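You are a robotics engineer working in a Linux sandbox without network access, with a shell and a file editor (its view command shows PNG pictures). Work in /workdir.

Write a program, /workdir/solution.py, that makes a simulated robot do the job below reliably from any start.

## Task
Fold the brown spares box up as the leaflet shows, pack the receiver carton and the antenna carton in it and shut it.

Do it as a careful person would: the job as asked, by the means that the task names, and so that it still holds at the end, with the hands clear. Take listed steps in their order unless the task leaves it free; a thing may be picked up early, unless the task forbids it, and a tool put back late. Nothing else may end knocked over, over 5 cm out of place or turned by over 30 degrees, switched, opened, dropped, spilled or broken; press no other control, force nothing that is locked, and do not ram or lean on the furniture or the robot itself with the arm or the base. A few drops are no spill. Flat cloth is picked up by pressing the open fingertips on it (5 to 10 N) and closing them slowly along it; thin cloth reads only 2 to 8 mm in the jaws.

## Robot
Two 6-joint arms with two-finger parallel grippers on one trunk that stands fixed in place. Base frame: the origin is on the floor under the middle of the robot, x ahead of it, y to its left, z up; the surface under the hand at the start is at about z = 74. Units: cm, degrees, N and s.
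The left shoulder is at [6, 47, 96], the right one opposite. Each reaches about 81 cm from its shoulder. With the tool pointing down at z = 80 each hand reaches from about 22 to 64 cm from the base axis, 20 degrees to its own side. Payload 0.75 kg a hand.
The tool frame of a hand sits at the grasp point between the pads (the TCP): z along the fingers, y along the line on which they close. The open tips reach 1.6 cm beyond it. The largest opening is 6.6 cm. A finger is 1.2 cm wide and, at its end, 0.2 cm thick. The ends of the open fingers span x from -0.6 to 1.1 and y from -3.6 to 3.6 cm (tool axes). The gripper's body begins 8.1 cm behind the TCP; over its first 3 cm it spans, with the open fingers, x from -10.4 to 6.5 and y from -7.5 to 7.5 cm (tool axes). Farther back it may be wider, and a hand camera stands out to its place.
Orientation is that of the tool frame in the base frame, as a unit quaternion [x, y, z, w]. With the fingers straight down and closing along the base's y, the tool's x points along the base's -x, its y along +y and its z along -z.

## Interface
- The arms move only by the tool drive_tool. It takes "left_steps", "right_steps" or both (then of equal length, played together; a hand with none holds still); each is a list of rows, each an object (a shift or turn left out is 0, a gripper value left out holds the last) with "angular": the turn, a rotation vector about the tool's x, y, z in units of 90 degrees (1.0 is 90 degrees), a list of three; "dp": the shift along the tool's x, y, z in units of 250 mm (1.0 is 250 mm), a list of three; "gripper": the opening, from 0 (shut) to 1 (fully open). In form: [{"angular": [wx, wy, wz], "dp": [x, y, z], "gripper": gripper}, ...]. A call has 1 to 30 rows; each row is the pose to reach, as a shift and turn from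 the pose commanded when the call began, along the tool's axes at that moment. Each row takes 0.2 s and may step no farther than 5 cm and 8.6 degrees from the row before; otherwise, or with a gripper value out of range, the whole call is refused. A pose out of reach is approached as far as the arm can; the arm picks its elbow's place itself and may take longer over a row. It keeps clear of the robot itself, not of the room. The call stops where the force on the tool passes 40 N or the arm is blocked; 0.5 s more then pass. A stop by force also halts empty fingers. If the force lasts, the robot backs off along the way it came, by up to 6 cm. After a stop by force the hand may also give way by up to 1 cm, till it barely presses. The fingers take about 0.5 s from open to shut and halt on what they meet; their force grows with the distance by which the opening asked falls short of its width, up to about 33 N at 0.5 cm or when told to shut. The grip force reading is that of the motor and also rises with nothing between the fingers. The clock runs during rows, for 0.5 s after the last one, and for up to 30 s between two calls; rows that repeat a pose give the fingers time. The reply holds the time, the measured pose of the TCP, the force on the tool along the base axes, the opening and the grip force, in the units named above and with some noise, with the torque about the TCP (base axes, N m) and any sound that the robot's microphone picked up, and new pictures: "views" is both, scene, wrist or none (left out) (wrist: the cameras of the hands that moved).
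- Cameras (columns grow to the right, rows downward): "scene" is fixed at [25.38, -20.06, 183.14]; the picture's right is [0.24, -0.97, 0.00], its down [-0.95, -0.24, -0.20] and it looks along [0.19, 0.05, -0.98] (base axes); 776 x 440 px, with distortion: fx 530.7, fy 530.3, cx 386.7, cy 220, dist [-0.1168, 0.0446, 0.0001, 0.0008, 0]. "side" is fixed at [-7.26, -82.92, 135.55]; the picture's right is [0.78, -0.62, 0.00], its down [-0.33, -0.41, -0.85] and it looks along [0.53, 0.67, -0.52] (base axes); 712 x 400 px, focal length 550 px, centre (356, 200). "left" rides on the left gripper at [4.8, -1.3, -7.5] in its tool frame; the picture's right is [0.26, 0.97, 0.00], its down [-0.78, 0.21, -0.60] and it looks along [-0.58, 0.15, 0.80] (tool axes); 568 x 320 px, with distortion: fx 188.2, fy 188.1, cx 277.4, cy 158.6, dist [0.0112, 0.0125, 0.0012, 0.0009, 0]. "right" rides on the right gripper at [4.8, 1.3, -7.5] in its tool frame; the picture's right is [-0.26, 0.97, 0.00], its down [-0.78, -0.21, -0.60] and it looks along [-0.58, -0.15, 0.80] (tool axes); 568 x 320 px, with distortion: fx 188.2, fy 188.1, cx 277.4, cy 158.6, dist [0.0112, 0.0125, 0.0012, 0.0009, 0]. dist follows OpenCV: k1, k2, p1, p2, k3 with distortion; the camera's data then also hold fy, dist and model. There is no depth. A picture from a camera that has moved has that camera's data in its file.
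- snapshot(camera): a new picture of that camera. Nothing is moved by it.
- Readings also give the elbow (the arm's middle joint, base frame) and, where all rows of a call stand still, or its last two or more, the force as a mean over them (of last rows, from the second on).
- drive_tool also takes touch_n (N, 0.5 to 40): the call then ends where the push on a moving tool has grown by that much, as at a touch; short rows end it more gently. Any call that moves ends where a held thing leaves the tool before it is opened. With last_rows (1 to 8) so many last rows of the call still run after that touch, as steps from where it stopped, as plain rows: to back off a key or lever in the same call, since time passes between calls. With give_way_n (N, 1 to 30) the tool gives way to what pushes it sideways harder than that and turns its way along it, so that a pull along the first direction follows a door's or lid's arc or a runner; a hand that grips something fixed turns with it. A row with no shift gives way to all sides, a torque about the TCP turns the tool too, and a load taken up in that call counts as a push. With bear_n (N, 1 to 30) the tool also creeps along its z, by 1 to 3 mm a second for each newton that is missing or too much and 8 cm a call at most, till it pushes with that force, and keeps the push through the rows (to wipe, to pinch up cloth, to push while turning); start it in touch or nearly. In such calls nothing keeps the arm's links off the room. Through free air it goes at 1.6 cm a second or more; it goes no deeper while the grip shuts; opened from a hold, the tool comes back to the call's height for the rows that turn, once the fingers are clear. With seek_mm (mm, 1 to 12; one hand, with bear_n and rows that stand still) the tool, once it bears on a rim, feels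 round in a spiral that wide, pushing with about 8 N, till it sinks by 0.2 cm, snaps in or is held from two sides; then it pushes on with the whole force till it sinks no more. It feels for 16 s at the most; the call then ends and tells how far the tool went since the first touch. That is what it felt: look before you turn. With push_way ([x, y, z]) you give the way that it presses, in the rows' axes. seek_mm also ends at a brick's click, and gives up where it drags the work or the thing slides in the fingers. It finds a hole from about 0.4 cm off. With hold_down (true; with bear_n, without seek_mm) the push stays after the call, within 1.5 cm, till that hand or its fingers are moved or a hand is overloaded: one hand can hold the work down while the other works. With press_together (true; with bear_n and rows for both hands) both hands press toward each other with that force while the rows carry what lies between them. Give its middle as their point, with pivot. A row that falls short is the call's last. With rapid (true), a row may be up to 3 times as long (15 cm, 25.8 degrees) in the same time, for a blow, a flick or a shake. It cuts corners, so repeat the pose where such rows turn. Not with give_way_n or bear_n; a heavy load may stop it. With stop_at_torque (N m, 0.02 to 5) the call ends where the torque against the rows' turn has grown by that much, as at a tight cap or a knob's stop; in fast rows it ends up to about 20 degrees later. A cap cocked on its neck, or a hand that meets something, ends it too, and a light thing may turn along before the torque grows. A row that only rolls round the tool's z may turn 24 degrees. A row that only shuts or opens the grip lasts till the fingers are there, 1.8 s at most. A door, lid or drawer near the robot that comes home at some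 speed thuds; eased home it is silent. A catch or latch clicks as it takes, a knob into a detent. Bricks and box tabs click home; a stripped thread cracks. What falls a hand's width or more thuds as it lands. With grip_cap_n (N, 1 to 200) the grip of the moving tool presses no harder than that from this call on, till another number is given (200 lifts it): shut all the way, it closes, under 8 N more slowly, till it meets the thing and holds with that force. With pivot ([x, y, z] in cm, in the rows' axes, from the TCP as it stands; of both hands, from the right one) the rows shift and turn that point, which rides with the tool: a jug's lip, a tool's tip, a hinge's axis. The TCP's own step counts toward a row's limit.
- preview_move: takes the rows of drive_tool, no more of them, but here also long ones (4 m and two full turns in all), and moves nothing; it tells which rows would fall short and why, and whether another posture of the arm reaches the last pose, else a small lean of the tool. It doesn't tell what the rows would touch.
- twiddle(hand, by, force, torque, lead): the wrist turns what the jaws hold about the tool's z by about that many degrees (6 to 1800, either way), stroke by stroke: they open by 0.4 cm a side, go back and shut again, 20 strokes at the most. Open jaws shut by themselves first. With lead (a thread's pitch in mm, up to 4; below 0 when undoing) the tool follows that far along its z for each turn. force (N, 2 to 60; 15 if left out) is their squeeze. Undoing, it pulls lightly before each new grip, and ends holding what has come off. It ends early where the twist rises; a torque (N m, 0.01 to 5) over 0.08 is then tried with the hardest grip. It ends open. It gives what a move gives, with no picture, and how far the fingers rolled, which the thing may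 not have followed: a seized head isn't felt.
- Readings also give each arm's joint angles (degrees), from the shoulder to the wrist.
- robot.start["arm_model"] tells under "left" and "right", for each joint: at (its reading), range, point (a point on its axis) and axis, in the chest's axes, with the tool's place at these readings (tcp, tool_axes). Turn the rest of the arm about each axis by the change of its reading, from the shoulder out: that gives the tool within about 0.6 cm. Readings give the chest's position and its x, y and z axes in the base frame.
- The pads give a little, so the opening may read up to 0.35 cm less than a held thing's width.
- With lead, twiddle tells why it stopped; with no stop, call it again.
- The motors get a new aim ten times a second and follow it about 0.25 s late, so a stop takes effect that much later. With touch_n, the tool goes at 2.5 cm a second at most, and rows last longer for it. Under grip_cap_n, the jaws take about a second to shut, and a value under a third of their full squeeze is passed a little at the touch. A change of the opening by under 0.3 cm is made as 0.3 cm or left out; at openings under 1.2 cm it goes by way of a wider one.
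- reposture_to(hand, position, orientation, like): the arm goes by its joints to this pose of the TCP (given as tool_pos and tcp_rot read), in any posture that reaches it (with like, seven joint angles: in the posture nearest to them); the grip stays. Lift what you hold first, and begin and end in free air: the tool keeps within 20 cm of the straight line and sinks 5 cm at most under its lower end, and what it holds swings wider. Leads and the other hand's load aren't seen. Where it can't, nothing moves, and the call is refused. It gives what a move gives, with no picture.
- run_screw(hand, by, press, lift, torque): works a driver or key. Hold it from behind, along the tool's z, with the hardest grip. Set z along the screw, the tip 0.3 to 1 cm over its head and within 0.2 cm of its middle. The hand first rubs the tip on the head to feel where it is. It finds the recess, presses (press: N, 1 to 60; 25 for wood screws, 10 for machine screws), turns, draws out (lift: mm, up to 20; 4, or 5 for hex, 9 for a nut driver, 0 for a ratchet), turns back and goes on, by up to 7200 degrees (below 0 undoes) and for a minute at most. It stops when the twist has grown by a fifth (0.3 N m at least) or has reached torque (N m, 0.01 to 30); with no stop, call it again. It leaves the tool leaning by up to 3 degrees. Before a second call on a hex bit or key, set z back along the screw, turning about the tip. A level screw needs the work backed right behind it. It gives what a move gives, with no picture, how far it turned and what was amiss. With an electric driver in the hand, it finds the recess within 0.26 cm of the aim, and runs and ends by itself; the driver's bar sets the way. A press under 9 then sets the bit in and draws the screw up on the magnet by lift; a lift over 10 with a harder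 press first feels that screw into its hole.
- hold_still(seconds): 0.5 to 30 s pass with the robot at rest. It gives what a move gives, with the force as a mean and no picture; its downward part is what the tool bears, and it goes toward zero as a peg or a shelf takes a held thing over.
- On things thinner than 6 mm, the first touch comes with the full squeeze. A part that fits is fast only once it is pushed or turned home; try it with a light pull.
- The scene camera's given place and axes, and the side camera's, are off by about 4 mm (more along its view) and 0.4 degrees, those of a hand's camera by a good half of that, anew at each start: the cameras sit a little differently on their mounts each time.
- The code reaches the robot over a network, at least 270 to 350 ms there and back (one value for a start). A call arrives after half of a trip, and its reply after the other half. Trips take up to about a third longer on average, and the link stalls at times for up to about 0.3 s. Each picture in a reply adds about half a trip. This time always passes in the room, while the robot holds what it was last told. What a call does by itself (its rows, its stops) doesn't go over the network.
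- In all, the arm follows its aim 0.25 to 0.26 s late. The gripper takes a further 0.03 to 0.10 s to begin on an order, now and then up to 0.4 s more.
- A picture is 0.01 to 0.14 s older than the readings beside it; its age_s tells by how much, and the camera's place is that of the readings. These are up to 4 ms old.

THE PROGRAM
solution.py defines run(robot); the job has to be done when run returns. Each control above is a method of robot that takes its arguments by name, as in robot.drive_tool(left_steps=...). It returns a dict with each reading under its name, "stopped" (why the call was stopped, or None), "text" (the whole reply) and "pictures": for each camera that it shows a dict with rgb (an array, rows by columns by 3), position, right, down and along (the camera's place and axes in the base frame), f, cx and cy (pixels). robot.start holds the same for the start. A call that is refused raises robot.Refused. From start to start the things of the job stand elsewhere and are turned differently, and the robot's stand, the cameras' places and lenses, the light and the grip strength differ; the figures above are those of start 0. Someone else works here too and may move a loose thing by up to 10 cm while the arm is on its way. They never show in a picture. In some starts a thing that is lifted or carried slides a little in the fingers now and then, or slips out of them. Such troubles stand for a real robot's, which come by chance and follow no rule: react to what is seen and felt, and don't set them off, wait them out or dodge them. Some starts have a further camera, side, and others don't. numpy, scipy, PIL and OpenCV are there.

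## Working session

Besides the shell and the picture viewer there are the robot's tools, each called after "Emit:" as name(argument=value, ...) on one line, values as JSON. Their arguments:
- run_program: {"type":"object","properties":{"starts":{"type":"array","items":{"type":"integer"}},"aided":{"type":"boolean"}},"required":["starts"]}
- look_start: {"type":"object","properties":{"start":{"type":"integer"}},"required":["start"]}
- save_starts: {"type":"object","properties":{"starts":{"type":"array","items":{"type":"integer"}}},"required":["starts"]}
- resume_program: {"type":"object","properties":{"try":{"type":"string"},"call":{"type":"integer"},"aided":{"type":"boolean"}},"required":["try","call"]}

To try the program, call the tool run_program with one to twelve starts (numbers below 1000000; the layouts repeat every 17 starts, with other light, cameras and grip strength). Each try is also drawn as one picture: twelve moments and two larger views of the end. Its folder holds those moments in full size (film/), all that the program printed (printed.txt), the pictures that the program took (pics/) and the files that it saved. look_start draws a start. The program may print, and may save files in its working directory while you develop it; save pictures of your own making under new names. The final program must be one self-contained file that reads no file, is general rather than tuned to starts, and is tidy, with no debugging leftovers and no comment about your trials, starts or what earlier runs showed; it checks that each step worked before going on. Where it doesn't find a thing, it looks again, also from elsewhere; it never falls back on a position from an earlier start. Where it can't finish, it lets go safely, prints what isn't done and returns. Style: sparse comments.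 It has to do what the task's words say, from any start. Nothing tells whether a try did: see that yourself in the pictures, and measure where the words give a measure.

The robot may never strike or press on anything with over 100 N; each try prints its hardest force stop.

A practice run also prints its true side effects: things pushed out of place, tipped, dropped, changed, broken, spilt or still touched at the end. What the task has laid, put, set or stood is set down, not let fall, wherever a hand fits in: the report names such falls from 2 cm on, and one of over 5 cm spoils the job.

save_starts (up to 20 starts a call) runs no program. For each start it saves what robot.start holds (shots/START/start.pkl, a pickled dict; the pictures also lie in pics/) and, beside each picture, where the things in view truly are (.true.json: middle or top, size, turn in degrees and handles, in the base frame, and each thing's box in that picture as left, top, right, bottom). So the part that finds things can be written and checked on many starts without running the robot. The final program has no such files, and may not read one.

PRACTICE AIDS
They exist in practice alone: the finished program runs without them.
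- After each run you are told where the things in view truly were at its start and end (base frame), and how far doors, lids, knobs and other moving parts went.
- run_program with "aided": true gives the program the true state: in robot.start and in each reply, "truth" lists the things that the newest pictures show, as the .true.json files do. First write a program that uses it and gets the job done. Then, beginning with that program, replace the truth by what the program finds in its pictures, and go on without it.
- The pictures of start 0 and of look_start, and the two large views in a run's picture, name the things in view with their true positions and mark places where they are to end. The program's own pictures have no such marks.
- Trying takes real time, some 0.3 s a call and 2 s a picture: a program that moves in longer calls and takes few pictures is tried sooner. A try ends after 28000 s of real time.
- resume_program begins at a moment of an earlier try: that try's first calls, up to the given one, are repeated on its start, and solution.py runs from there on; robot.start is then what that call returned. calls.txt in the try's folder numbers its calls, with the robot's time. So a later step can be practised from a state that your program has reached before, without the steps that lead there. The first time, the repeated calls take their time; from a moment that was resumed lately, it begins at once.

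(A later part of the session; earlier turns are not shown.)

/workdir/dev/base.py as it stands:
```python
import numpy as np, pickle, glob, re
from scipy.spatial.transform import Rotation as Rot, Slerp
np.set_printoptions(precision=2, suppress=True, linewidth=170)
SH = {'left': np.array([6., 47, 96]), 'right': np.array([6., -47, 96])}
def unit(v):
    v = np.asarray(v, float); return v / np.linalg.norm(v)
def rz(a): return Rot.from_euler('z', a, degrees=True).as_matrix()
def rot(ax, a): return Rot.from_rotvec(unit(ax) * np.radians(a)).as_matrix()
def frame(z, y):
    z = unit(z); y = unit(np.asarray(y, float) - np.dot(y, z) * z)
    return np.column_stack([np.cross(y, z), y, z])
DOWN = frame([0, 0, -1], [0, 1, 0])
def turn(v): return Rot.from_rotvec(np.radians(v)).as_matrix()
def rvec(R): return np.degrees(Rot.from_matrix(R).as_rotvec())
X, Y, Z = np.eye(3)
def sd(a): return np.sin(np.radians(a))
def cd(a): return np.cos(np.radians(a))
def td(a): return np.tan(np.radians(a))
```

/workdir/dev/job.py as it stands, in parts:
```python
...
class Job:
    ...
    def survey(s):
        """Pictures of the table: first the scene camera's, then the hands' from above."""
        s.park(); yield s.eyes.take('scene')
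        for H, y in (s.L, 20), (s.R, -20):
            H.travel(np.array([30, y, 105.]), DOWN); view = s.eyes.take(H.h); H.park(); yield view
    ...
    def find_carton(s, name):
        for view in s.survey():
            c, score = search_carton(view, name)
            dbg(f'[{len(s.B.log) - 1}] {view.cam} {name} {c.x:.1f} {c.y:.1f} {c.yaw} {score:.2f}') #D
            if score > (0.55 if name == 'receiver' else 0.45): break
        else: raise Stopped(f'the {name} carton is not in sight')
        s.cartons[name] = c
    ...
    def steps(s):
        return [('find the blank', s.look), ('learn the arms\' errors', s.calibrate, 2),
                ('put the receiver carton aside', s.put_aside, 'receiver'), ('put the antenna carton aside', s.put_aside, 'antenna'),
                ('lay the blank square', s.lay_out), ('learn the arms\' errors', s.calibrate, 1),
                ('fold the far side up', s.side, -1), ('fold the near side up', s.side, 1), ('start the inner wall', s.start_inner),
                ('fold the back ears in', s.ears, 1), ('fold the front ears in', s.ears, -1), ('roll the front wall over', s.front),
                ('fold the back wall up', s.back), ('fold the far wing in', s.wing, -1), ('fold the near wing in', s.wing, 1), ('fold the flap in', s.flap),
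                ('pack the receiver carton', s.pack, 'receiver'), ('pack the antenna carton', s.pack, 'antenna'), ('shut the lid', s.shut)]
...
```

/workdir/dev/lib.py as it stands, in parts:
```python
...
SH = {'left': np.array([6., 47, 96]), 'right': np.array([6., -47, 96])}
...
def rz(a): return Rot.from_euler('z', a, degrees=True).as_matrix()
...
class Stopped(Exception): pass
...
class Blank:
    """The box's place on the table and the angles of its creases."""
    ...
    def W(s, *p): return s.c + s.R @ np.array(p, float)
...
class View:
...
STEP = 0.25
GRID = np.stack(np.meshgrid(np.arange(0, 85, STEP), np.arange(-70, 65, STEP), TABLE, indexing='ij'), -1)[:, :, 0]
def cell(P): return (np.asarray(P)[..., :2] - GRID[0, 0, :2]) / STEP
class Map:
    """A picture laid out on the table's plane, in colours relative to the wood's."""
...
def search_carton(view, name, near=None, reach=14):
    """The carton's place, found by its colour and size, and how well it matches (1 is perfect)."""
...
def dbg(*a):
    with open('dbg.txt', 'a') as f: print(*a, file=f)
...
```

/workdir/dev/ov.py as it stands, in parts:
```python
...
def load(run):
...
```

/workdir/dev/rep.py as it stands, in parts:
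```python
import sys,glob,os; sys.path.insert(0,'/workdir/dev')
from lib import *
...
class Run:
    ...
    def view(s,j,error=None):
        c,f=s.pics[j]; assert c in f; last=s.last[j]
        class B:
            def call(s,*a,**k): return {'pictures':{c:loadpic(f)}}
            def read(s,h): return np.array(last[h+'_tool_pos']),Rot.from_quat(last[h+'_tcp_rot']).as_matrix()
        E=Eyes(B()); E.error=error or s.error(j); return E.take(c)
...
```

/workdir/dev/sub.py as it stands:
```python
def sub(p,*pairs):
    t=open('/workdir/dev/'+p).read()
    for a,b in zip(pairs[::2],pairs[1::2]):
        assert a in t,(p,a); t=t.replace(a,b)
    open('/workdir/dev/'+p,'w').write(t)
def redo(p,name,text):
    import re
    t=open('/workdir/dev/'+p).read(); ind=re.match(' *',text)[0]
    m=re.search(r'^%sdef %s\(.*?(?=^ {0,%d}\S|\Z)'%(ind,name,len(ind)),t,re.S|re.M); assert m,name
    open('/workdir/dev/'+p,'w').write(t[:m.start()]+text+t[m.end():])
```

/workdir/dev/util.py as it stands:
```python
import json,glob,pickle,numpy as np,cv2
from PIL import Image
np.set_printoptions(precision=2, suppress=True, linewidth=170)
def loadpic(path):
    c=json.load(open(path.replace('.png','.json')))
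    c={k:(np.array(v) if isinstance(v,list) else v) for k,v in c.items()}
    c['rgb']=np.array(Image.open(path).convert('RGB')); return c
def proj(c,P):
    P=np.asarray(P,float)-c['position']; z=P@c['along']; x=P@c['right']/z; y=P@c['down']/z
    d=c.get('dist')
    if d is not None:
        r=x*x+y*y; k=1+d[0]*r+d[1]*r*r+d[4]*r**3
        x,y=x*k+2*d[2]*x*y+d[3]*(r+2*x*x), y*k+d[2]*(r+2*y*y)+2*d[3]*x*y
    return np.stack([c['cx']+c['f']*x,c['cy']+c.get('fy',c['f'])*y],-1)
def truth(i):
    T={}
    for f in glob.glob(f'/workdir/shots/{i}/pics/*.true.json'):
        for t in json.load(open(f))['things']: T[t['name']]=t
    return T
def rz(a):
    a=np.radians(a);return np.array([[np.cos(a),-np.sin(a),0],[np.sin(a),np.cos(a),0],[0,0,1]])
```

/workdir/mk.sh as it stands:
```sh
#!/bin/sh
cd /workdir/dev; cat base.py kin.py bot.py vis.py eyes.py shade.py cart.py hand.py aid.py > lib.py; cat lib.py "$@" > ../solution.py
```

View /workdir/a.png

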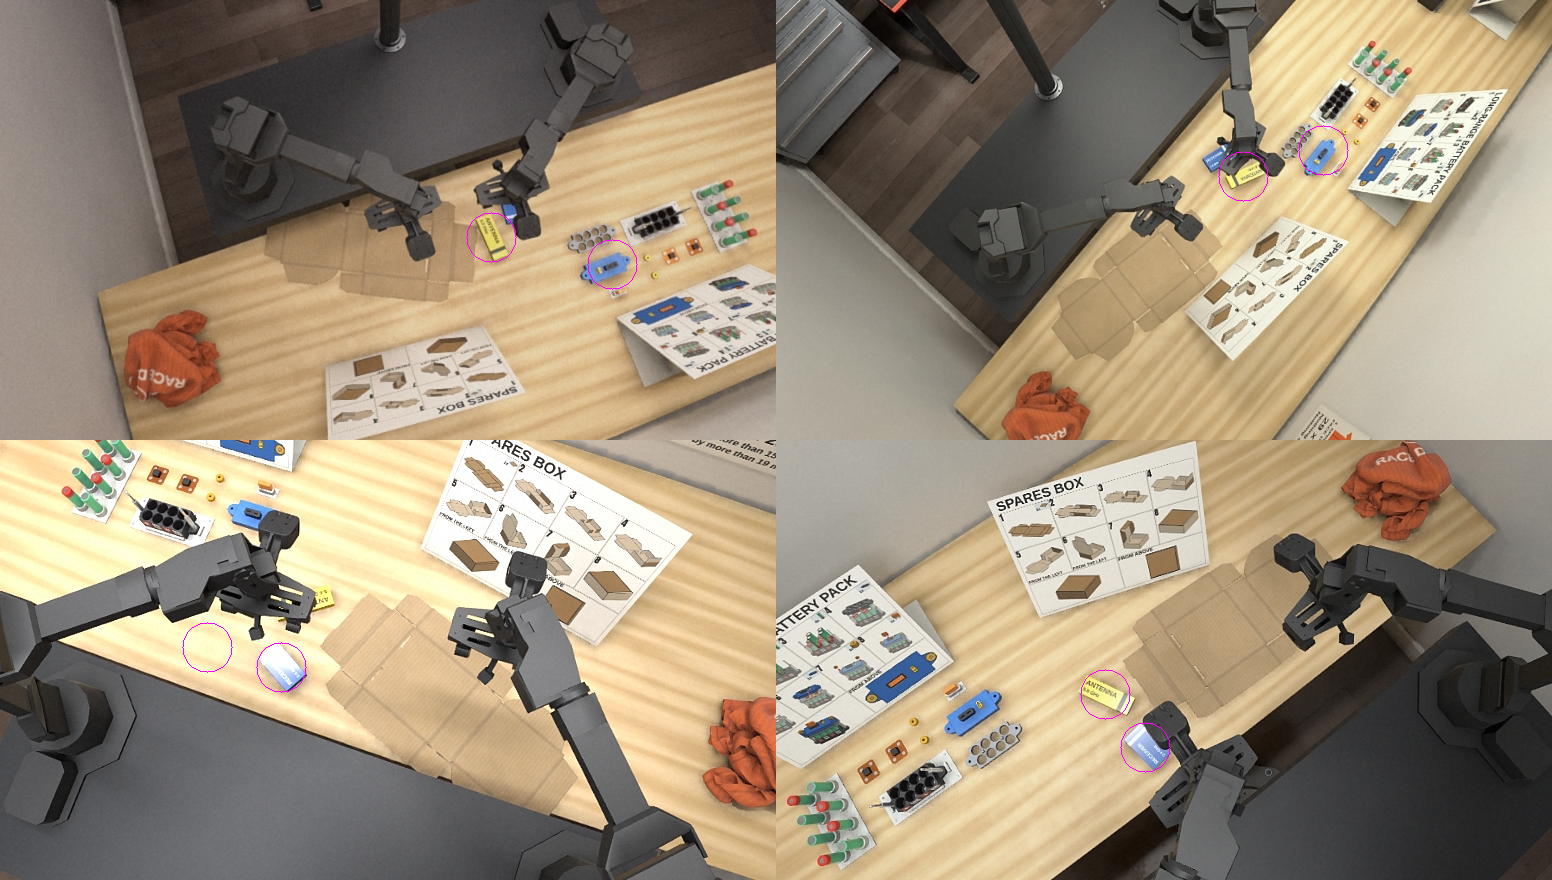

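```bash
cd /workdir; cat > /tmp/t.py <<'EOF'
import sys,json; sys.path.insert(0,'/workdir/dev'); sys.path.insert(0,'/workdir')
from rep import *
from util import *
for n in (0,4,5,7,8,9,10,12,13,16):
    f=glob.glob(f'/workdir/shots/{n}/pics/*scene.png')[0]; T=json.load(open(f.replace('.png','.true.json')))
    T=T if isinstance(T,list) else T.get('things',T)
    T={t['name']:t for t in T}; v=View(loadpic(f)); M=Map(v,1.6)
    c,sc=search_carton(v,'antenna'); t=T['antenna carton']; b=Blank(c.x,c.y,t['yaw'])
    prof=[np.mean([map_coordinates(M.lum,cell(b.W(x,y,0))[:,None],order=1)[0] for y in (-1,0,1)]) for x in np.arange(-6,6.1,.5)]
    print(n,' '.join(f'{p*10:3.0f}' for p in prof))
EOF
python3 /tmp/t.py
```

```text
0  -1   0  -1  -1  -1  -1  -1  -1  -1  -1  -0  -0  -0  -0  -0   0  -0   1   1  -2  -5  -2   1   1   0
4  -1   1  -1  -1  -1  -1  -1  -1  -1  -1  -0  -0  -0   0   0   0   1   1  -0  -7  -5   1   1   1  -0
5  -1   1   1  -1  -0  -1  -1  -1  -1  -1  -0   0   0   0   0   1   1   1   1   1  -2  -1   1   1   1
7  -1   1   1  -1  -1  -1  -1  -1  -1  -1  -0   0   0   0   0   1   0   1   1   0  -6  -5   1   1  -0
8  -0   1  -0  -1  -1  -1  -1  -1  -1  -1  -0  -0  -0  -0   0   0   0   1   1  -4  -6  -1   1   1  -1
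9  -0   0  -1  -1  -1  -1  -1  -1  -1  -1  -0  -0  -0  -0  -0  -0   0   1   0  -5  -5   0   1   1  -1
10   1   1  -0   0  -0  -0  -1  -0  -1   0   1   1   0   1   1   1   1   2  -0  -8  -5   1   2   1  -4
12  -1   1  -0  -0  -1  -0  -0  -0  -1  -1   0   0   0   0   0   0   1   1   1  -3  -6  -0   1   1  -0
13  -0   0  -1  -1  -2  -2  -2  -2  -1  -2  -1  -1  -1  -1  -1  -1  -1   0   0  -2  -8  -6  -0   1  -0
16   0   0  -1  -0  -0  -0  -0  -1  -1  -1  -0  -0  -0  -0   0  -0   0   1   0  -4  -4  -0   1   0  -3
```

```bash
cd /workdir; sed -i "s/search_carton(v,'antenna'); t=T\['antenna carton'\]/search_carton(v,'receiver'); t=T['receiver carton']/; s/np.arange(-6,6.1,.5)/np.arange(-4.8,4.81,.4)/; s/(0,4,5,7,8,9,10,12,13,16)/(0,1,3,4,7,10,12,13,14,15,16)/" /tmp/t.py; python3 /tmp/t.py
```

```text
0  -1   0   1   1   1   1   1   1   1   0   0  -0  -0  -1  -1  -1  -2  -2  -1   1  -1  -3  -3  -4  -3
1  -0  -1  -2  -1  -1  -1  -1  -1  -1  -1  -1  -1  -1  -1  -1  -1  -1  -1  -1  -0   0  -0  -1  -1  -4
3  -2  -2  -1  -1  -2  -2  -2  -2  -2  -3  -3  -4  -4  -4  -4  -4  -5  -5  -2   0  -2  -6  -7  -6  -4
4  -2  -5  -6  -5  -5  -5  -5  -4  -4  -4  -5  -5  -4  -4  -4  -3  -3  -3  -1   1   1  -2  -2  -3  -3
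7  -1  -3  -4  -3  -3  -3  -3  -3  -3  -4  -5  -5  -5  -4  -4  -3  -2  -2  -1   1   1   1   1   1  -2
10  -4  -0   1   1   2   1   1   1   1   0  -0  -1  -1  -1  -2  -2  -2  -3  -0   2  -0  -3  -4  -2  -0
12  -2  -2  -2  -1  -1  -1  -1  -0  -0  -0  -0  -0   0   0   1   1   1   1   1   2   2   2   2   1  -1
13  -5  -1  -0  -0  -0  -0  -1  -1  -1  -1  -1  -1  -1  -1  -2  -2  -2  -2  -1   0  -1  -2  -3  -2  -1
14 -10  -4  -2  -2  -2  -2  -1  -1  -0  -0   0   0   0   0   0   0   0   0   0   0   0   0   0   0  -0
15 -10  -7  -5  -5  -5  -5  -5  -4  -5  -5  -5  -5  -5  -5  -5  -5  -5  -5  -1   0  -2  -5  -5  -2  -1
16  -1  -3  -4  -4  -4  -4  -4  -4  -4  -4  -5  -5  -5  -5  -6  -5  -6  -7  -5  -1  -1  -5  -7  -7  -9
```

```bash
cd /workdir; cat > dev/cart.py <<'EOF'
CARTONS = {'receiver': (9.2, 5.2), 'antenna': (12.0, 4.2)}
THICK = 1.6
IN_REACH = np.linalg.norm(GRID[..., :2] - SH['left'][:2], axis=-1) < 72
def tint_of(M, name):
    """How much each place of the map looks like this carton's top, glare included."""
    if name == 'antenna':
        glare = np.clip((-M.red - 0.02) / 0.04, 0, 0.8) * (M.lum > -0.15) * (M.yellow > -0.32)
        yellow = np.clip((M.yellow - M.red - 0.06) / 0.1, 0, 1) * (M.red < np.maximum(0.06, 0.2 * M.yellow))
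        return np.maximum(glare, yellow * (M.lum + M.yellow > -1))
    blue = -M.yellow - M.red; black = (M.lum + blue < -0.4) & (blue < 0.8)
    return np.where(black, -1, np.clip((blue - 0.12) / 0.15, 0, 1))
def search_carton(view, name, near=None, reach=14):
    """The carton's place, found by its colour, size and stripe, and how well it matches (1 is perfect)."""
    M = Map(view, THICK / 2); tint = tint_of(M, name)
    tint, clutter = (cv2.GaussianBlur(np.float32(a), (0, 0), 1.2) for a in (tint * M.seen, np.maximum(tint, ~M.warm)))
    allowed = IN_REACH if near is None else np.linalg.norm(GRID - near.c, axis=-1) < reach
    Q = np.stack(np.mgrid[-34:35, -34:35, :1], -1)[:, :, 0] * STEP; found = []
    mean = lambda image, patch: cv2.filter2D(image, -1, patch / patch.sum())
    for yaw in range(0, 180, 3):
        P = (Q @ rz(yaw))[..., :2]; out = np.max(abs(P) - np.divide(CARTONS[name], 2), -1)
        inside, ring = np.clip(0.5 - out / STEP, 0, 1), np.clip(0.5 - (abs(out - 0.8) - 0.6) / STEP, 0, 1)
        S = mean(tint, inside) - mean(clutter, ring)
        if name == 'antenna':
            bands = [[mean(M.lum, inside * (abs(end * P[..., 0] - x) < 0.45)) for x in (2.5, 3.85, 5.2)] for end in (1, -1)]
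            S -= np.clip(0.2 - np.max([np.minimum(a, c) - b for a, b, c in bands], 0), 0, 0.2)
        i = np.unravel_index(np.argmax(S * allowed), S.shape); found.append((S[i], *GRID[i][:2], yaw))
    score, x, y, yaw = max(found)
    return Blank(x, y, yaw), score
EOF
./mk.sh job.py
cat > /tmp/t.py <<'EOF'
import sys,json,time; sys.path.insert(0,'/workdir/dev'); sys.path.insert(0,'/workdir')
from rep import *
from util import *
import lib
r=Run('057')
for j,name,near in ((651,'antenna',Blank(37,43,0)),(632,'receiver',Blank(37,53,0)),(649,'receiver',Blank(40,8,0)),(672,'antenna',Blank(40,8,0))):
    t=time.time(); c,sc=search_carton(r.view(j),name,near); print(j,c.x,c.y,c.yaw,sc,time.time()-t)
I0=lib.IN_REACH
for n in range(17):
    f=glob.glob(f'/workdir/shots/{n}/pics/*scene.png')[0]; T=json.load(open(f.replace('.png','.true.json')))
    T=T if isinstance(T,list) else T.get('things',T)
    T={t['name']:t for t in T}; v=View(loadpic(f)); out=[]
    for name in CARTONS:
        t=T.get(name+' carton'); lib.IN_REACH=I0
        c,sc=search_carton(v,name); lib.IN_REACH=I0&(np.linalg.norm(GRID[...,:2]-t['centre'][:2],axis=-1)>7); f2=search_carton(v,name)[1]
        out.append((round(float(sc),2), t and round(float(np.linalg.norm(c.c[:2]-t['centre'][:2])),1), int((c.yaw-t['yaw']+90)%180-90),round(float(f2),2)))
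    print(n,out)
EOF
python3 /tmp/t.py
```

```text
651 37.0 43.25 0 0.73992497 3.439044237136841
632 37.0 53.0 0 0.8088782 0.8919084072113037
649 40.25 5.25 0 0.7847226 0.9114713668823242
672 40.0 11.25 0 0.45664617 3.470059633255005
0 [(0.83, 0.1, 0, 0.47), (0.72, 0.3, 2, 0.16)]
1 [(0.78, 1.1, 2, 0.56), (0.28, 25.8, -51, 0.28)]
2 [(0.46, 38.9, -43, 0.46), (0.24, 44.2, 12, 0.24)]
3 [(0.82, 0.8, 0, 0.47), (0.22, 22.9, -21, 0.22)]
4 [(0.81, 0.9, 0, 0.59), (0.83, 0.9, 0, 0.28)]
5 [(0.59, 0.7, -3, 0.49), (0.77, 0.5, -1, 0.1)]
6 [(0.66, 0.6, -2, 0.51), (0.65, 0.4, 0, 0.29)]
7 [(0.84, 0.7, -1, 0.33), (0.68, 1.0, 2, 0.29)]
8 [(0.63, 0.3, -1, 0.58), (0.79, 0.6, -1, 0.25)]
9 [(0.64, 31.1, -82, 0.64), (0.81, 0.1, 1, 0.22)]
10 [(0.8, 0.6, -1, 0.52), (0.71, 0.9, -2, 0.29)]
11 [(0.63, 35.0, 18, 0.63), (0.57, 0.8, -1, 0.22)]
12 [(0.85, 0.5, 2, 0.52), (0.77, 0.6, 1, 0.38)]
13 [(0.87, 1.6, 0, 0.44), (0.74, 1.9, -2, 0.19)]
14 [(0.85, 0.8, -1, 0.42), (0.4, 21.9, -36, 0.4)]
15 [(0.81, 1.8, -1, 0.44), (0.43, 3.3, 0, 0.24)]
16 [(0.84, 0.5, -1, 0.53), (0.73, 0.6, 1, 0.27)]
```

```bash
cd /workdir; cat > /tmp/p.py <<'EOF'
import sys; sys.path.insert(0,'/workdir/dev')
from sub import *
redo('job.py','find_carton','''    def find_carton(s, name):
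        sure = 0.7 if name == 'receiver' else 0.55; found = []
        for view in s.survey():
            c, score = search_carton(view, name); found.append((score, len(found), c))
            dbg(f'[{len(s.B.log) - 1}] {view.cam} {name} {c.x:.1f} {c.y:.1f} {c.yaw} {score:.2f}') #D
            if score > sure: break
        score, _, c = max(found)
        if score < sure - 0.2: raise Stopped(f'the {name} carton is not in sight')
        s.cartons[name] = c
''')
EOF
python3 /tmp/p.py; ./mk.sh job.py; python3 -c "import solution"
```

```text
(no output)
```

Emit:
run_program(starts=[29], aided=true)

```text
start 29: the program ran to its end; ended at 639 s after 206 calls; force stops 0; side effects: none; picture: runs/059_start29/film.png
truly, at the start (base frame, cm): brown spares box middle [33.3, -8.1, 74.1], turned 145.0 degrees; receiver carton middle [25.2, 24.2, 74.8], turned -62.0 degrees; brown spares box inside top [33.2, -8.2, 74.3], turned 145.0 degrees; antenna carton middle [36.9, 29.8, 74.8], turned 119.0 degrees; brown spares box right side middle [24.2, -1.8, 74.1], turned to -0.0 degrees (shut 90.0, open 0.0); brown spares box right back ear middle [17.8, -11.1, 74.1], turned to 0.0 degrees (shut 90.0, open 0.0); brown spares box back wall middle [26.7, -17.6, 74.1], turned to -0.0 degrees (shut 90.0, open 0.0); grey cell spacer middle [44.0, 48.5, 75.0], turned -90.0 degrees; brown spares box right front ear middle [30.6, 7.4, 74.1], turned to -0.0 degrees (shut 90.0, open 0.0); brown spares box front wall middle [39.8, 1.4, 74.1], turned to -0.0 degrees (shut 90.0, open 0.0); brown spares box left side middle [42.3, -14.4, 74.1], turned to -0.0 degrees (shut 90.0, open 0.0); brown spares box wall top middle [41.7, 4.0, 74.1], turned to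 -0.0 degrees (shut 90.0, open 0.0); blue pack lid middle [52.7, 48.5, 75.7], turned -90.0 degrees; brown spares box left back ear middle [35.9, -23.6, 74.1], turned to 0.0 degrees (shut 90.0, open 0.0); brown spares box inner wall middle [43.5, 6.6, 74.1], turned to -0.0 degrees (shut 90.0, open 0.0); brown spares box left front ear middle [48.7, -5.1, 74.1], turned to -0.0 degrees (shut 90.0, open 0.0)
truly, at the end (base frame, cm): brown spares box middle [29.6, -7.3, 74.2], turned 152.0 degrees; receiver carton middle [29.6, 52.9, 74.8], turned -1.0 degrees; brown spares box inside top [29.5, -7.4, 74.3], turned 152.0 degrees; antenna carton middle [29.8, 43.0, 74.8], turned 180.0 degrees; brown spares box left lid wing middle [27.8, -32.2, 74.2], turned to 0.0 degrees (shut 90.0, open 0.0); grey cell spacer middle [44.0, 48.5, 75.0], turned -90.0 degrees; brown spares box lid flap middle [14.2, -36.6, 74.1], turned to 0.0 degrees (shut 90.0, open 0.0); orange t-shirt middle [38.3, -67.2, 78.0], its own corners (two of the hem, then the upper outer ends) [[39.3, -55.5, 74.2], [40.2, -68.3, 74.2], [27.9, -57.1, 74.2], [45.4, -59.9, 74.1]], the middle of its top edge [35.9, -80.6, 74.5], 13% lying open; brown spares box lid middle [19.1, -27.2, 74.2], turned to 0.0 degrees (shut 90.0, open 0.0); blue pack lid middle [52.7, 48.5, 75.7], turned -90.0 degrees; brown spares box left back ear middle [34.1, -22.4, 74.2], turned to 0.0 degrees (shut 90.0, open 0.0); cell holder middle [46.0, 67.0, 79.4], turned -90.0 degrees; brown spares box back wall middle [24.2, -17.5, 74.2], turned to -0.0 degrees (shut 90.0, open 0.0); orange fuse middle [59.7, 49.5, 75.9], turned -90.0 degrees; gold thumb nut middle [54.2, 60.8, 74.6], turned -90.0 degrees; brown spares box right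 front ear middle [25.1, 7.8, 74.2], turned to 0.0 degrees (shut 90.0, open 0.0)
truly, parts that move: brown spares box right side turns from 90 (shut) to 0 (open) degrees: -0 at the start, -0 to -0 on the way, 0 at the end; brown spares box right back ear turns from 90 (shut) to 0 (open) degrees: 0 at the start, 0 to 0 on the way, 0 at the end; brown spares box back wall turns from 90 (shut) to 0 (open) degrees: -0 at the start, -0 to -0 on the way, -0 at the end; brown spares box right front ear turns from 90 (shut) to 0 (open) degrees: -0 at the start, -0 to -0 on the way, 0 at the end; brown spares box front wall turns from 90 (shut) to 0 (open) degrees: -0 at the start, -0 to -0 on the way, 0 at the end; brown spares box left side turns from 90 (shut) to 0 (open) degrees: -0 at the start, -0 to -0 on the way, -0 at the end; brown spares box wall top turns from 90 (shut) to 0 (open) degrees: -0 at the start, -0 to 0.1 on the way, 0.1 at the end; brown spares box left back ear turns from 90 (shut) to 0 (open) degrees: 0 at the start, 0 to 0 on the way, 0 at the end
Trouble (lay the blank square): the box was moved
Trouble (lay the blank square): the box was moved
Trouble (lay the blank square): the box was moved
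Trouble (lay the blank square): the box was moved
Not done: lay the blank square, learn the arms' errors, fold the far side up, fold the near side up, start the inner wall, fold the back ears in, fold the front ears in, roll the front wall over, fold the back wall up, fold the far wing in, fold the near wing in, fold the flap in, pack the receiver carton, pack the antenna carton, shut the lid
```

Emit:
run_program(starts=[21], aided=true)

```text
start 21: the program ran to its end; ended at 1703 s after 734 calls; force stops 1, the hardest at 54 N; side effects: none; picture: runs/060_start21/film.png
truly, at the start (base frame, cm): brown spares box middle [47.3, -31.6, 74.2], turned 166.0 degrees; receiver carton middle [34.9, 8.1, 74.8], turned -129.0 degrees; brown spares box inside top [47.2, -31.7, 74.3], turned 166.0 degrees; antenna carton middle [45.0, 4.9, 74.8], turned 84.0 degrees; brown spares box right side middle [36.6, -28.8, 74.1], turned to -0.0 degrees (shut 90.0, open 0.0); brown spares box back wall middle [44.4, -42.7, 74.2], turned to 0.0 degrees (shut 90.0, open 0.0); brown spares box front wall middle [50.2, -20.4, 74.1], turned to -0.0 degrees (shut 90.0, open 0.0); brown spares box right back ear middle [33.8, -39.7, 74.1], turned to 0.0 degrees (shut 90.0, open 0.0); brown spares box right front ear middle [39.4, -17.9, 74.2], turned to -0.0 degrees (shut 90.0, open 0.0); brown spares box wall top middle [51.0, -17.3, 74.1], turned to 0.0 degrees (shut 90.0, open 0.0); brown spares box left side middle [58.0, -34.3, 74.1], turned to -0.0 degrees (shut 90.0, open 0.0); brown spares box inner wall middle [51.7, -14.3, 74.1], turned to 0.0 degrees (shut 90.0, open 0.0); brown spares box left back ear middle [55.1, -45.2, 74.1], turned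 to 0.0 degrees (shut 90.0, open 0.0); brown spares box left front ear middle [60.7, -23.4, 74.2], turned to -0.0 degrees (shut 90.0, open 0.0); brown spares box lid middle [41.7, -53.4, 74.2], turned to -0.0 degrees (shut 90.0, open 0.0); brown spares box right lid wing middle [32.0, -51.2, 74.2], turned to 0.0 degrees (shut 90.0, open 0.0)
truly, at the end (base frame, cm): brown spares box middle [34.6, 7.3, 74.1], turned -175.0 degrees; receiver carton middle [31.3, 52.9, 74.8], turned 180.0 degrees; brown spares box inside top [34.7, 7.2, 74.3], turned -175.0 degrees; antenna carton middle [31.0, 43.1, 74.8], turned 0.0 degrees; brown spares box lid flap middle [37.3, -24.6, 76.5], turned to 53.9 degrees (shut 90.0, open 0.0); brown spares box wall top middle [33.9, 15.7, 79.9], turned to 87.7 degrees (shut 90.0, open 0.0); brown spares box front wall middle [33.9, 16.0, 77.0], turned to 89.5 degrees (shut 90.0, open 0.0); brown spares box right front ear middle [28.7, 15.2, 77.0], turned to 89.6 degrees (shut 90.0, open 0.0); brown spares box inner wall middle [34.0, 15.3, 77.1], turned to 91.6 degrees (shut 90.0, open 0.0); brown spares box left front ear middle [39.2, 16.1, 77.0], turned to 89.6 degrees (shut 90.0, open 0.0); cell holder middle [56.0, 47.0, 79.4], turned -90.0 degrees; brown spares box right lid wing middle [28.9, -16.1, 76.7], turned to 90.9 degrees (shut 90.0, open 0.0); grey cell spacer middle [54.0, 28.5, 75.0], turned -90.0 degrees; lithium cell middle [53.5, 63.7, 77.9], turned 90.0 degrees; brown spares box lid middle [36.5, -15.1, 74.5], turned to -1.7 degrees (shut 90.0, open 0.0); brown spares box right side middle [26.5, 6.7, 77.0], turned to 89.1 degrees (shut 90.0, open 0.0)
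truly, parts that move: brown spares box right side turns from 90 (shut) to 0 (open) degrees: -0 at the start, -0 to 134.9 on the way, 89.1 at the end; brown spares box back wall turns from 90 (shut) to 0 (open) degrees: 0 at the start, -0.7 to 88.5 on the way, 2.3 at the end; brown spares box front wall turns from 90 (shut) to 0 (open) degrees: -0 at the start, -0.2 to 90.5 on the way, 89.5 at the end; brown spares box right back ear turns from 90 (shut) to 0 (open) degrees: 0 at the start, -1.2 to 168.7 on the way, 90.2 at the end; brown spares box right front ear turns from 90 (shut) to 0 (open) degrees: -0 at the start, -1.2 to 148.5 on the way, 89.6 at the end; brown spares box wall top turns from 90 (shut) to 0 (open) degrees: 0 at the start, -0.1 to 97.5 on the way, 87.7 at the end; brown spares box left side turns from 90 (shut) to 0 (open) degrees: -0 at the start, -0.1 to 132.5 on the way, 89.1 at the end; brown spares box inner wall turns from 90 (shut) to 0 (open) degrees: 0 at the start, -0.1 to 108.5 on the way, 91.6 at the end
Trouble (fold the near side up): the card slipped out of the pinch
Trouble (fold the back wall up): stopped in row 6 (right hand): the force on the tool passed its limit at 54 N (the readings are from after the stop); the commanded pose is now the measured one
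Trouble (fold the flap in): the flap did not stay folded
Trouble (fold the flap in): the card slipped out of the pinch
Trouble (fold the flap in): the card slipped out of the pinch
Trouble (fold the flap in): the card slipped out of the pinch
Not done: fold the flap in, pack the receiver carton, pack the antenna carton, shut the lid
```

```bash
cd /workdir; ls -lt --time-style=full-iso runs | head -4
```

```text
total 252
drwxr-xr-x 4 agent agent 4096 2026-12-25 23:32:40.196535061 +0000 060_start21
drwxr-xr-x 4 agent agent 4096 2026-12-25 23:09:37.212492301 +0000 059_start29
drwxr-xr-x 4 agent agent 4096 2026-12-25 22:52:48.212461103 +0000 058_start0
```

```bash
cd /workdir; cut -c1-200 runs/059_start29/dbg.txt | tail -50
```

```text
  [91] NOTE ['right hand out of reach, approached as far as the arm can: row 20 (row 20: the arm is stretched; short by 0.9 cm and 2.0 degrees)']
  [93] confirm 0.11 -0.00
  [95] NOTE ['right hand out of reach, approached as far as the arm can: row 1 (row 1: joint 2 at its end (1 is at the shoulder); short by 1.2 cm and 1.0 degrees)']
  [96] NOTE ['right hand out of reach, approached as far as the arm can: row 1 (row 1: joint 2 at its end (1 is at the shoulder); short by 0.8 cm and 1.0 degrees)']
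[106] look 0.49  | (29.6,-7.3,152) d(14.9,-28.6,-119) 
  [107] NOTE ['right hand out of reach, approached as far as the arm can: row 21 (row 21: the arm is stretched; short by 0.8 cm and 1.0 degrees)']
  [109] confirm 0.11 0.01
  [110] NOTE ['right hand out of reach, approached as far as the arm can: row 7 (row 7: joint 2 at its end (1 is at the shoulder); short by 0.8 cm and 0.0 degrees)']
  [111] NOTE ['right hand out of reach, approached as far as the arm can: row 1 (row 1: joint 2 at its end (1 is at the shoulder); short by 0.5 cm and 0.0 degrees)']
  [112] NOTE ['right hand out of reach, approached as far as the arm can: row 1 (row 1: joint 2 at its end (1 is at the shoulder); short by 0.6 cm and 0.0 degrees)']
[122] look 0.48  | (29.6,-7.3,152) d(15.6,-28.8,-118) 
  [123] NOTE ['right hand out of reach, approached as far as the arm can: row 20 (row 20: the arm is stretched; short by 2.7 cm and 5.0 degrees)']
  [125] confirm 0.13 0.01
!! [125] the box was moved
[126]  | (29.6,-7.3,152) d(15.6,-28.8,-118) 
[133] look 0.47  | (29.6,-7.3,152) d(14.7,-29.2,-118) 
  believed {'EFb': 50}
[137] look 0.55  | (29.6,-7.3,152) d(14.6,-29.8,-119) 
  [138] NOTE ['right hand out of reach, approached as far as the arm can: row 20 (row 20: the arm is stretched; short by 1.7 cm and 3.0 degrees)']
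  [140] confirm 0.12 0.01
  [141] NOTE ['right hand out of reach, approached as far as the arm can: row 7 (row 7: joint 2 at its end (1 is at the shoulder); short by 0.8 cm and 0.0 degrees)']
  [142] NOTE ['right hand out of reach, approached as far as the arm can: row 1 (row 1: joint 2 at its end (1 is at the shoulder); short by 0.8 cm and 1.0 degrees)']
  [143] NOTE ['right hand out of reach, approached as far as the arm can: row 1 (row 1: joint 2 at its end (1 is at the shoulder); short by 0.7 cm and 1.0 degrees)']
[153] look 0.66  | (29.6,-7.3,152) d(17.5,-43.9,-114) 
  [154] NOTE ['right hand out of reach, approached as far as the arm can: row 22 (row 22: the arm is stretched; short by 1.3 cm and 2.0 degrees)']
  [156] confirm 0.16 0.07
  [157] NOTE ['right hand out of reach, approached as far as the arm can: row 5 (row 5: joint 2 at its end (1 is at the shoulder); short by 0.8 cm and 0.0 degrees)']
  [159] NOTE ['right hand out of reach, approached as far as the arm can: row 1 (row 1: joint 2 at its end (1 is at the shoulder); short by 0.6 cm and 0.0 degrees)']
  [162] NOTE ["right hand out of reach, approached as far as the arm can: row 4 (row 4: the arm would meet the robot's body; short by 0.7 cm and 0.0 degrees)"]
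  [163] NOTE ["right hand out of reach, approached as far as the arm can: row 1 (row 1: the arm would meet the robot's body; short by 4.9 cm and 0.0 degrees)"]
  [164] NOTE ["right hand out of reach, approached as far as the arm can: row 1 (row 1: the arm would meet the robot's body; short by 4.9 cm and 1.0 degrees)"]
[169] look 0.63  | (29.6,-7.3,152) d(17.8,-43.6,-114) 
  [171] NOTE ['right hand out of reach, approached as far as the arm can: row 7 (row 7: joint 2 at its end (1 is at the shoulder); short by 0.3 cm and 0.0 degrees)']
  [172] confirm 0.19 0.03
!! [172] the box was moved
[173]  | (29.6,-7.3,152) d(17.8,-43.6,-114) 
[180] look 0.65  | (29.6,-7.3,152) d(17.3,-44.0,-115) 
  believed {'EFb': 50}
[184] look 0.65  | (29.6,-7.3,152) d(16.7,-44.3,-115) 
  [185] NOTE ['right hand out of reach, approached as far as the arm can: row 22 (row 22: joint 2 at its end (1 is at the shoulder); short by 2.0 cm and 4.0 degrees)']
  [187] confirm 0.21 0.01
!! [187] the box was moved
[188]  | (29.6,-7.3,152) d(16.7,-44.3,-115) 
[195] look 0.66  | (29.6,-7.3,152) d(17.1,-44.0,-115) 
  believed {'EFb': 50}
[199] look 0.65  | (29.6,-7.3,152) d(16.8,-44.3,-115) 
  [200] NOTE ['right hand out of reach, approached as far as the arm can: row 22 (row 22: the arm is stretched; short by 1.2 cm and 2.0 degrees)']
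  [202] confirm 0.19 0.05
!! [202] the box was moved
[203]  | (29.6,-7.3,152) d(16.8,-44.3,-115) 
```

```bash
cd /workdir; cut -c1-330 runs/060_start21/dbg.txt | sed 's/np.float64//g; s/array//g' | sed -n '1,200p' | grep -v confirm | awk '{ if (length($0)>230) print substr($0,1,230); else print }' | sed -n '/far side/,/roll the front/p'
```

```text
== [138] fold the far side up
[149] look 0.88  | (34.2,-8.2,179) d(-0.1,-0.0,-0) 
[151] hover (1, 0) | (34.2,-8.2,179) d(-0.1,-0.0,-0) 
[164] rolled [-0.11  0.18  0.08] [([ 0.15,  0.04, -0.04]), 6.45, 8.4, (6.42, 9.3), (6.39, 9.6), (6.33, 9.5), (6.28, 7.3), (6.22, 5.7), (4.96, 0.0)] | (33.7,-8.2,179) d(0.4,-0.0,-0) SF=14
[168] look 0.79  | (33.6,-8.3,179) d(-0.1,-0.1,-0) 
[181] mid [-0.96  0.36  0.23] | (33.2,-8.5,177) d(0.3,0.1,-2) SF=89
[187] over [ 0.16 -0.02  0.11] | (33.2,-8.5,177) d(0.3,0.1,-2) SF=132
[194] look 0.77 SF:60 | (33.2,-8.5,177) d(-0.1,-0.1,-0) 
== [194] fold the near side up
[205] look 0.60  | (38.7,-7.8,175) d(-0.2,-0.0,-0) 
[208] hover (1, 0) | (38.7,-7.8,175) d(-0.2,-0.0,-0) SF=77
[216] rolled [ 0.81 -0.07  0.01] [([ 0.1 , -0.02,  0.12]), 5.65, 4.3, (5.38, 0.0)] | (38.6,-7.7,175) d(-0.1,-0.1,-0) SF=77
!! [218] the card slipped out of the pinch
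[219]  | (38.8,-7.7,175) d(-0.3,-0.1,-0) SF=77
[224] look 0.60  | (38.8,-7.7,175) d(-0.1,-0.1,-0) 
  believed {'SF': 60}
[227] hover (1, 0) | (38.8,-7.7,175) d(-0.1,-0.1,-0) SF=77
[241] rolled [0.25 0.1  0.13] [([0.07, 0.29, 0.08]), 5.87, 11.2, (5.82, 9.2), (5.8, 8.3), (5.78, 7.2), (5.74, 6.1), (5.71, 5.6), (5.67, 5.7), (5.62, 5.4)] | (38.8,-7.6,175) d(-0.1,-0.2,-0) SN=44 SF=77
[246] look 0.60  | (39.3,-7.5,175) d(-0.1,-0.1,-0) 
[259] mid [ 0.92 -0.2  -0.19] | (39.4,-7.6,175) d(-0.2,0.0,-0) SN=90 SF=76
[265] over [-0.29 -0.18  0.08] | (39.4,-7.7,175) d(-0.2,0.1,-0) SN=135 SF=76
[271] look 0.67 SN:74 | (39.4,-7.7,175) d(0.1,-0.0,-0) 
== [271] start the inner wall
[282] look 0.64  | (38.3,0.8,175) d(0.1,-0.1,-1) 
[284] hover (0, -1) | (38.3,0.8,175) d(0.1,-0.1,-1) SN=78 SF=76
[298] rolled [ 0.03 -0.35  0.12] [([ 0.02, -0.08,  0.08]), 5.83, 9.0, (5.82, 8.1), (5.8, 8.4), (5.79, 7.4), (5.78, 7.3), (5.74, 6.0), (5.69, 9.3), (5.64, 7.6)] | (38.4,0.9,175) d(0.0,-0.2,-1) SN=78 SF=76 top=8 inn=38
[302] look 0.64  | (38.4,0.8,175) d(0.1,-0.0,-0) inn=15
== [302] fold the back ears in
[314] ear [-0.05 -0.03 -0.04] | (38.4,0.7,175) d(0.1,0.1,-0) SN=76 SF=76 ENb=145 inn=15
[320] ear [-0.05  0.16 -0.07] | (38.4,0.7,175) d(0.1,0.1,-0) SN=76 SF=74 ENb=79 EFb=145 inn=15
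[326] look 0.71 ENb:79 EFb:79 | (38.4,0.8,175) d(-0.1,-0.0,-1) inn=15
== [326] fold the front ears in
[338] ear [ 0.03 -0.08 -0.1 ] | (38.4,0.9,175) d(-0.1,-0.1,-1) SN=75 SF=74 ENf=148 ENb=79 EFb=79 inn=15
[344] ear [ 0.03 -0.1  -0.09] | (38.4,0.9,175) d(-0.1,-0.1,-1) SF=74 ENf=81 ENb=79 EFf=143 EFb=79 inn=15
[349] look 0.73 ENf:79 EFf:79 | (38.4,0.9,175) d(-0.0,-0.1,-1) ENf=81 inn=15
== [349] roll the front wall over
```

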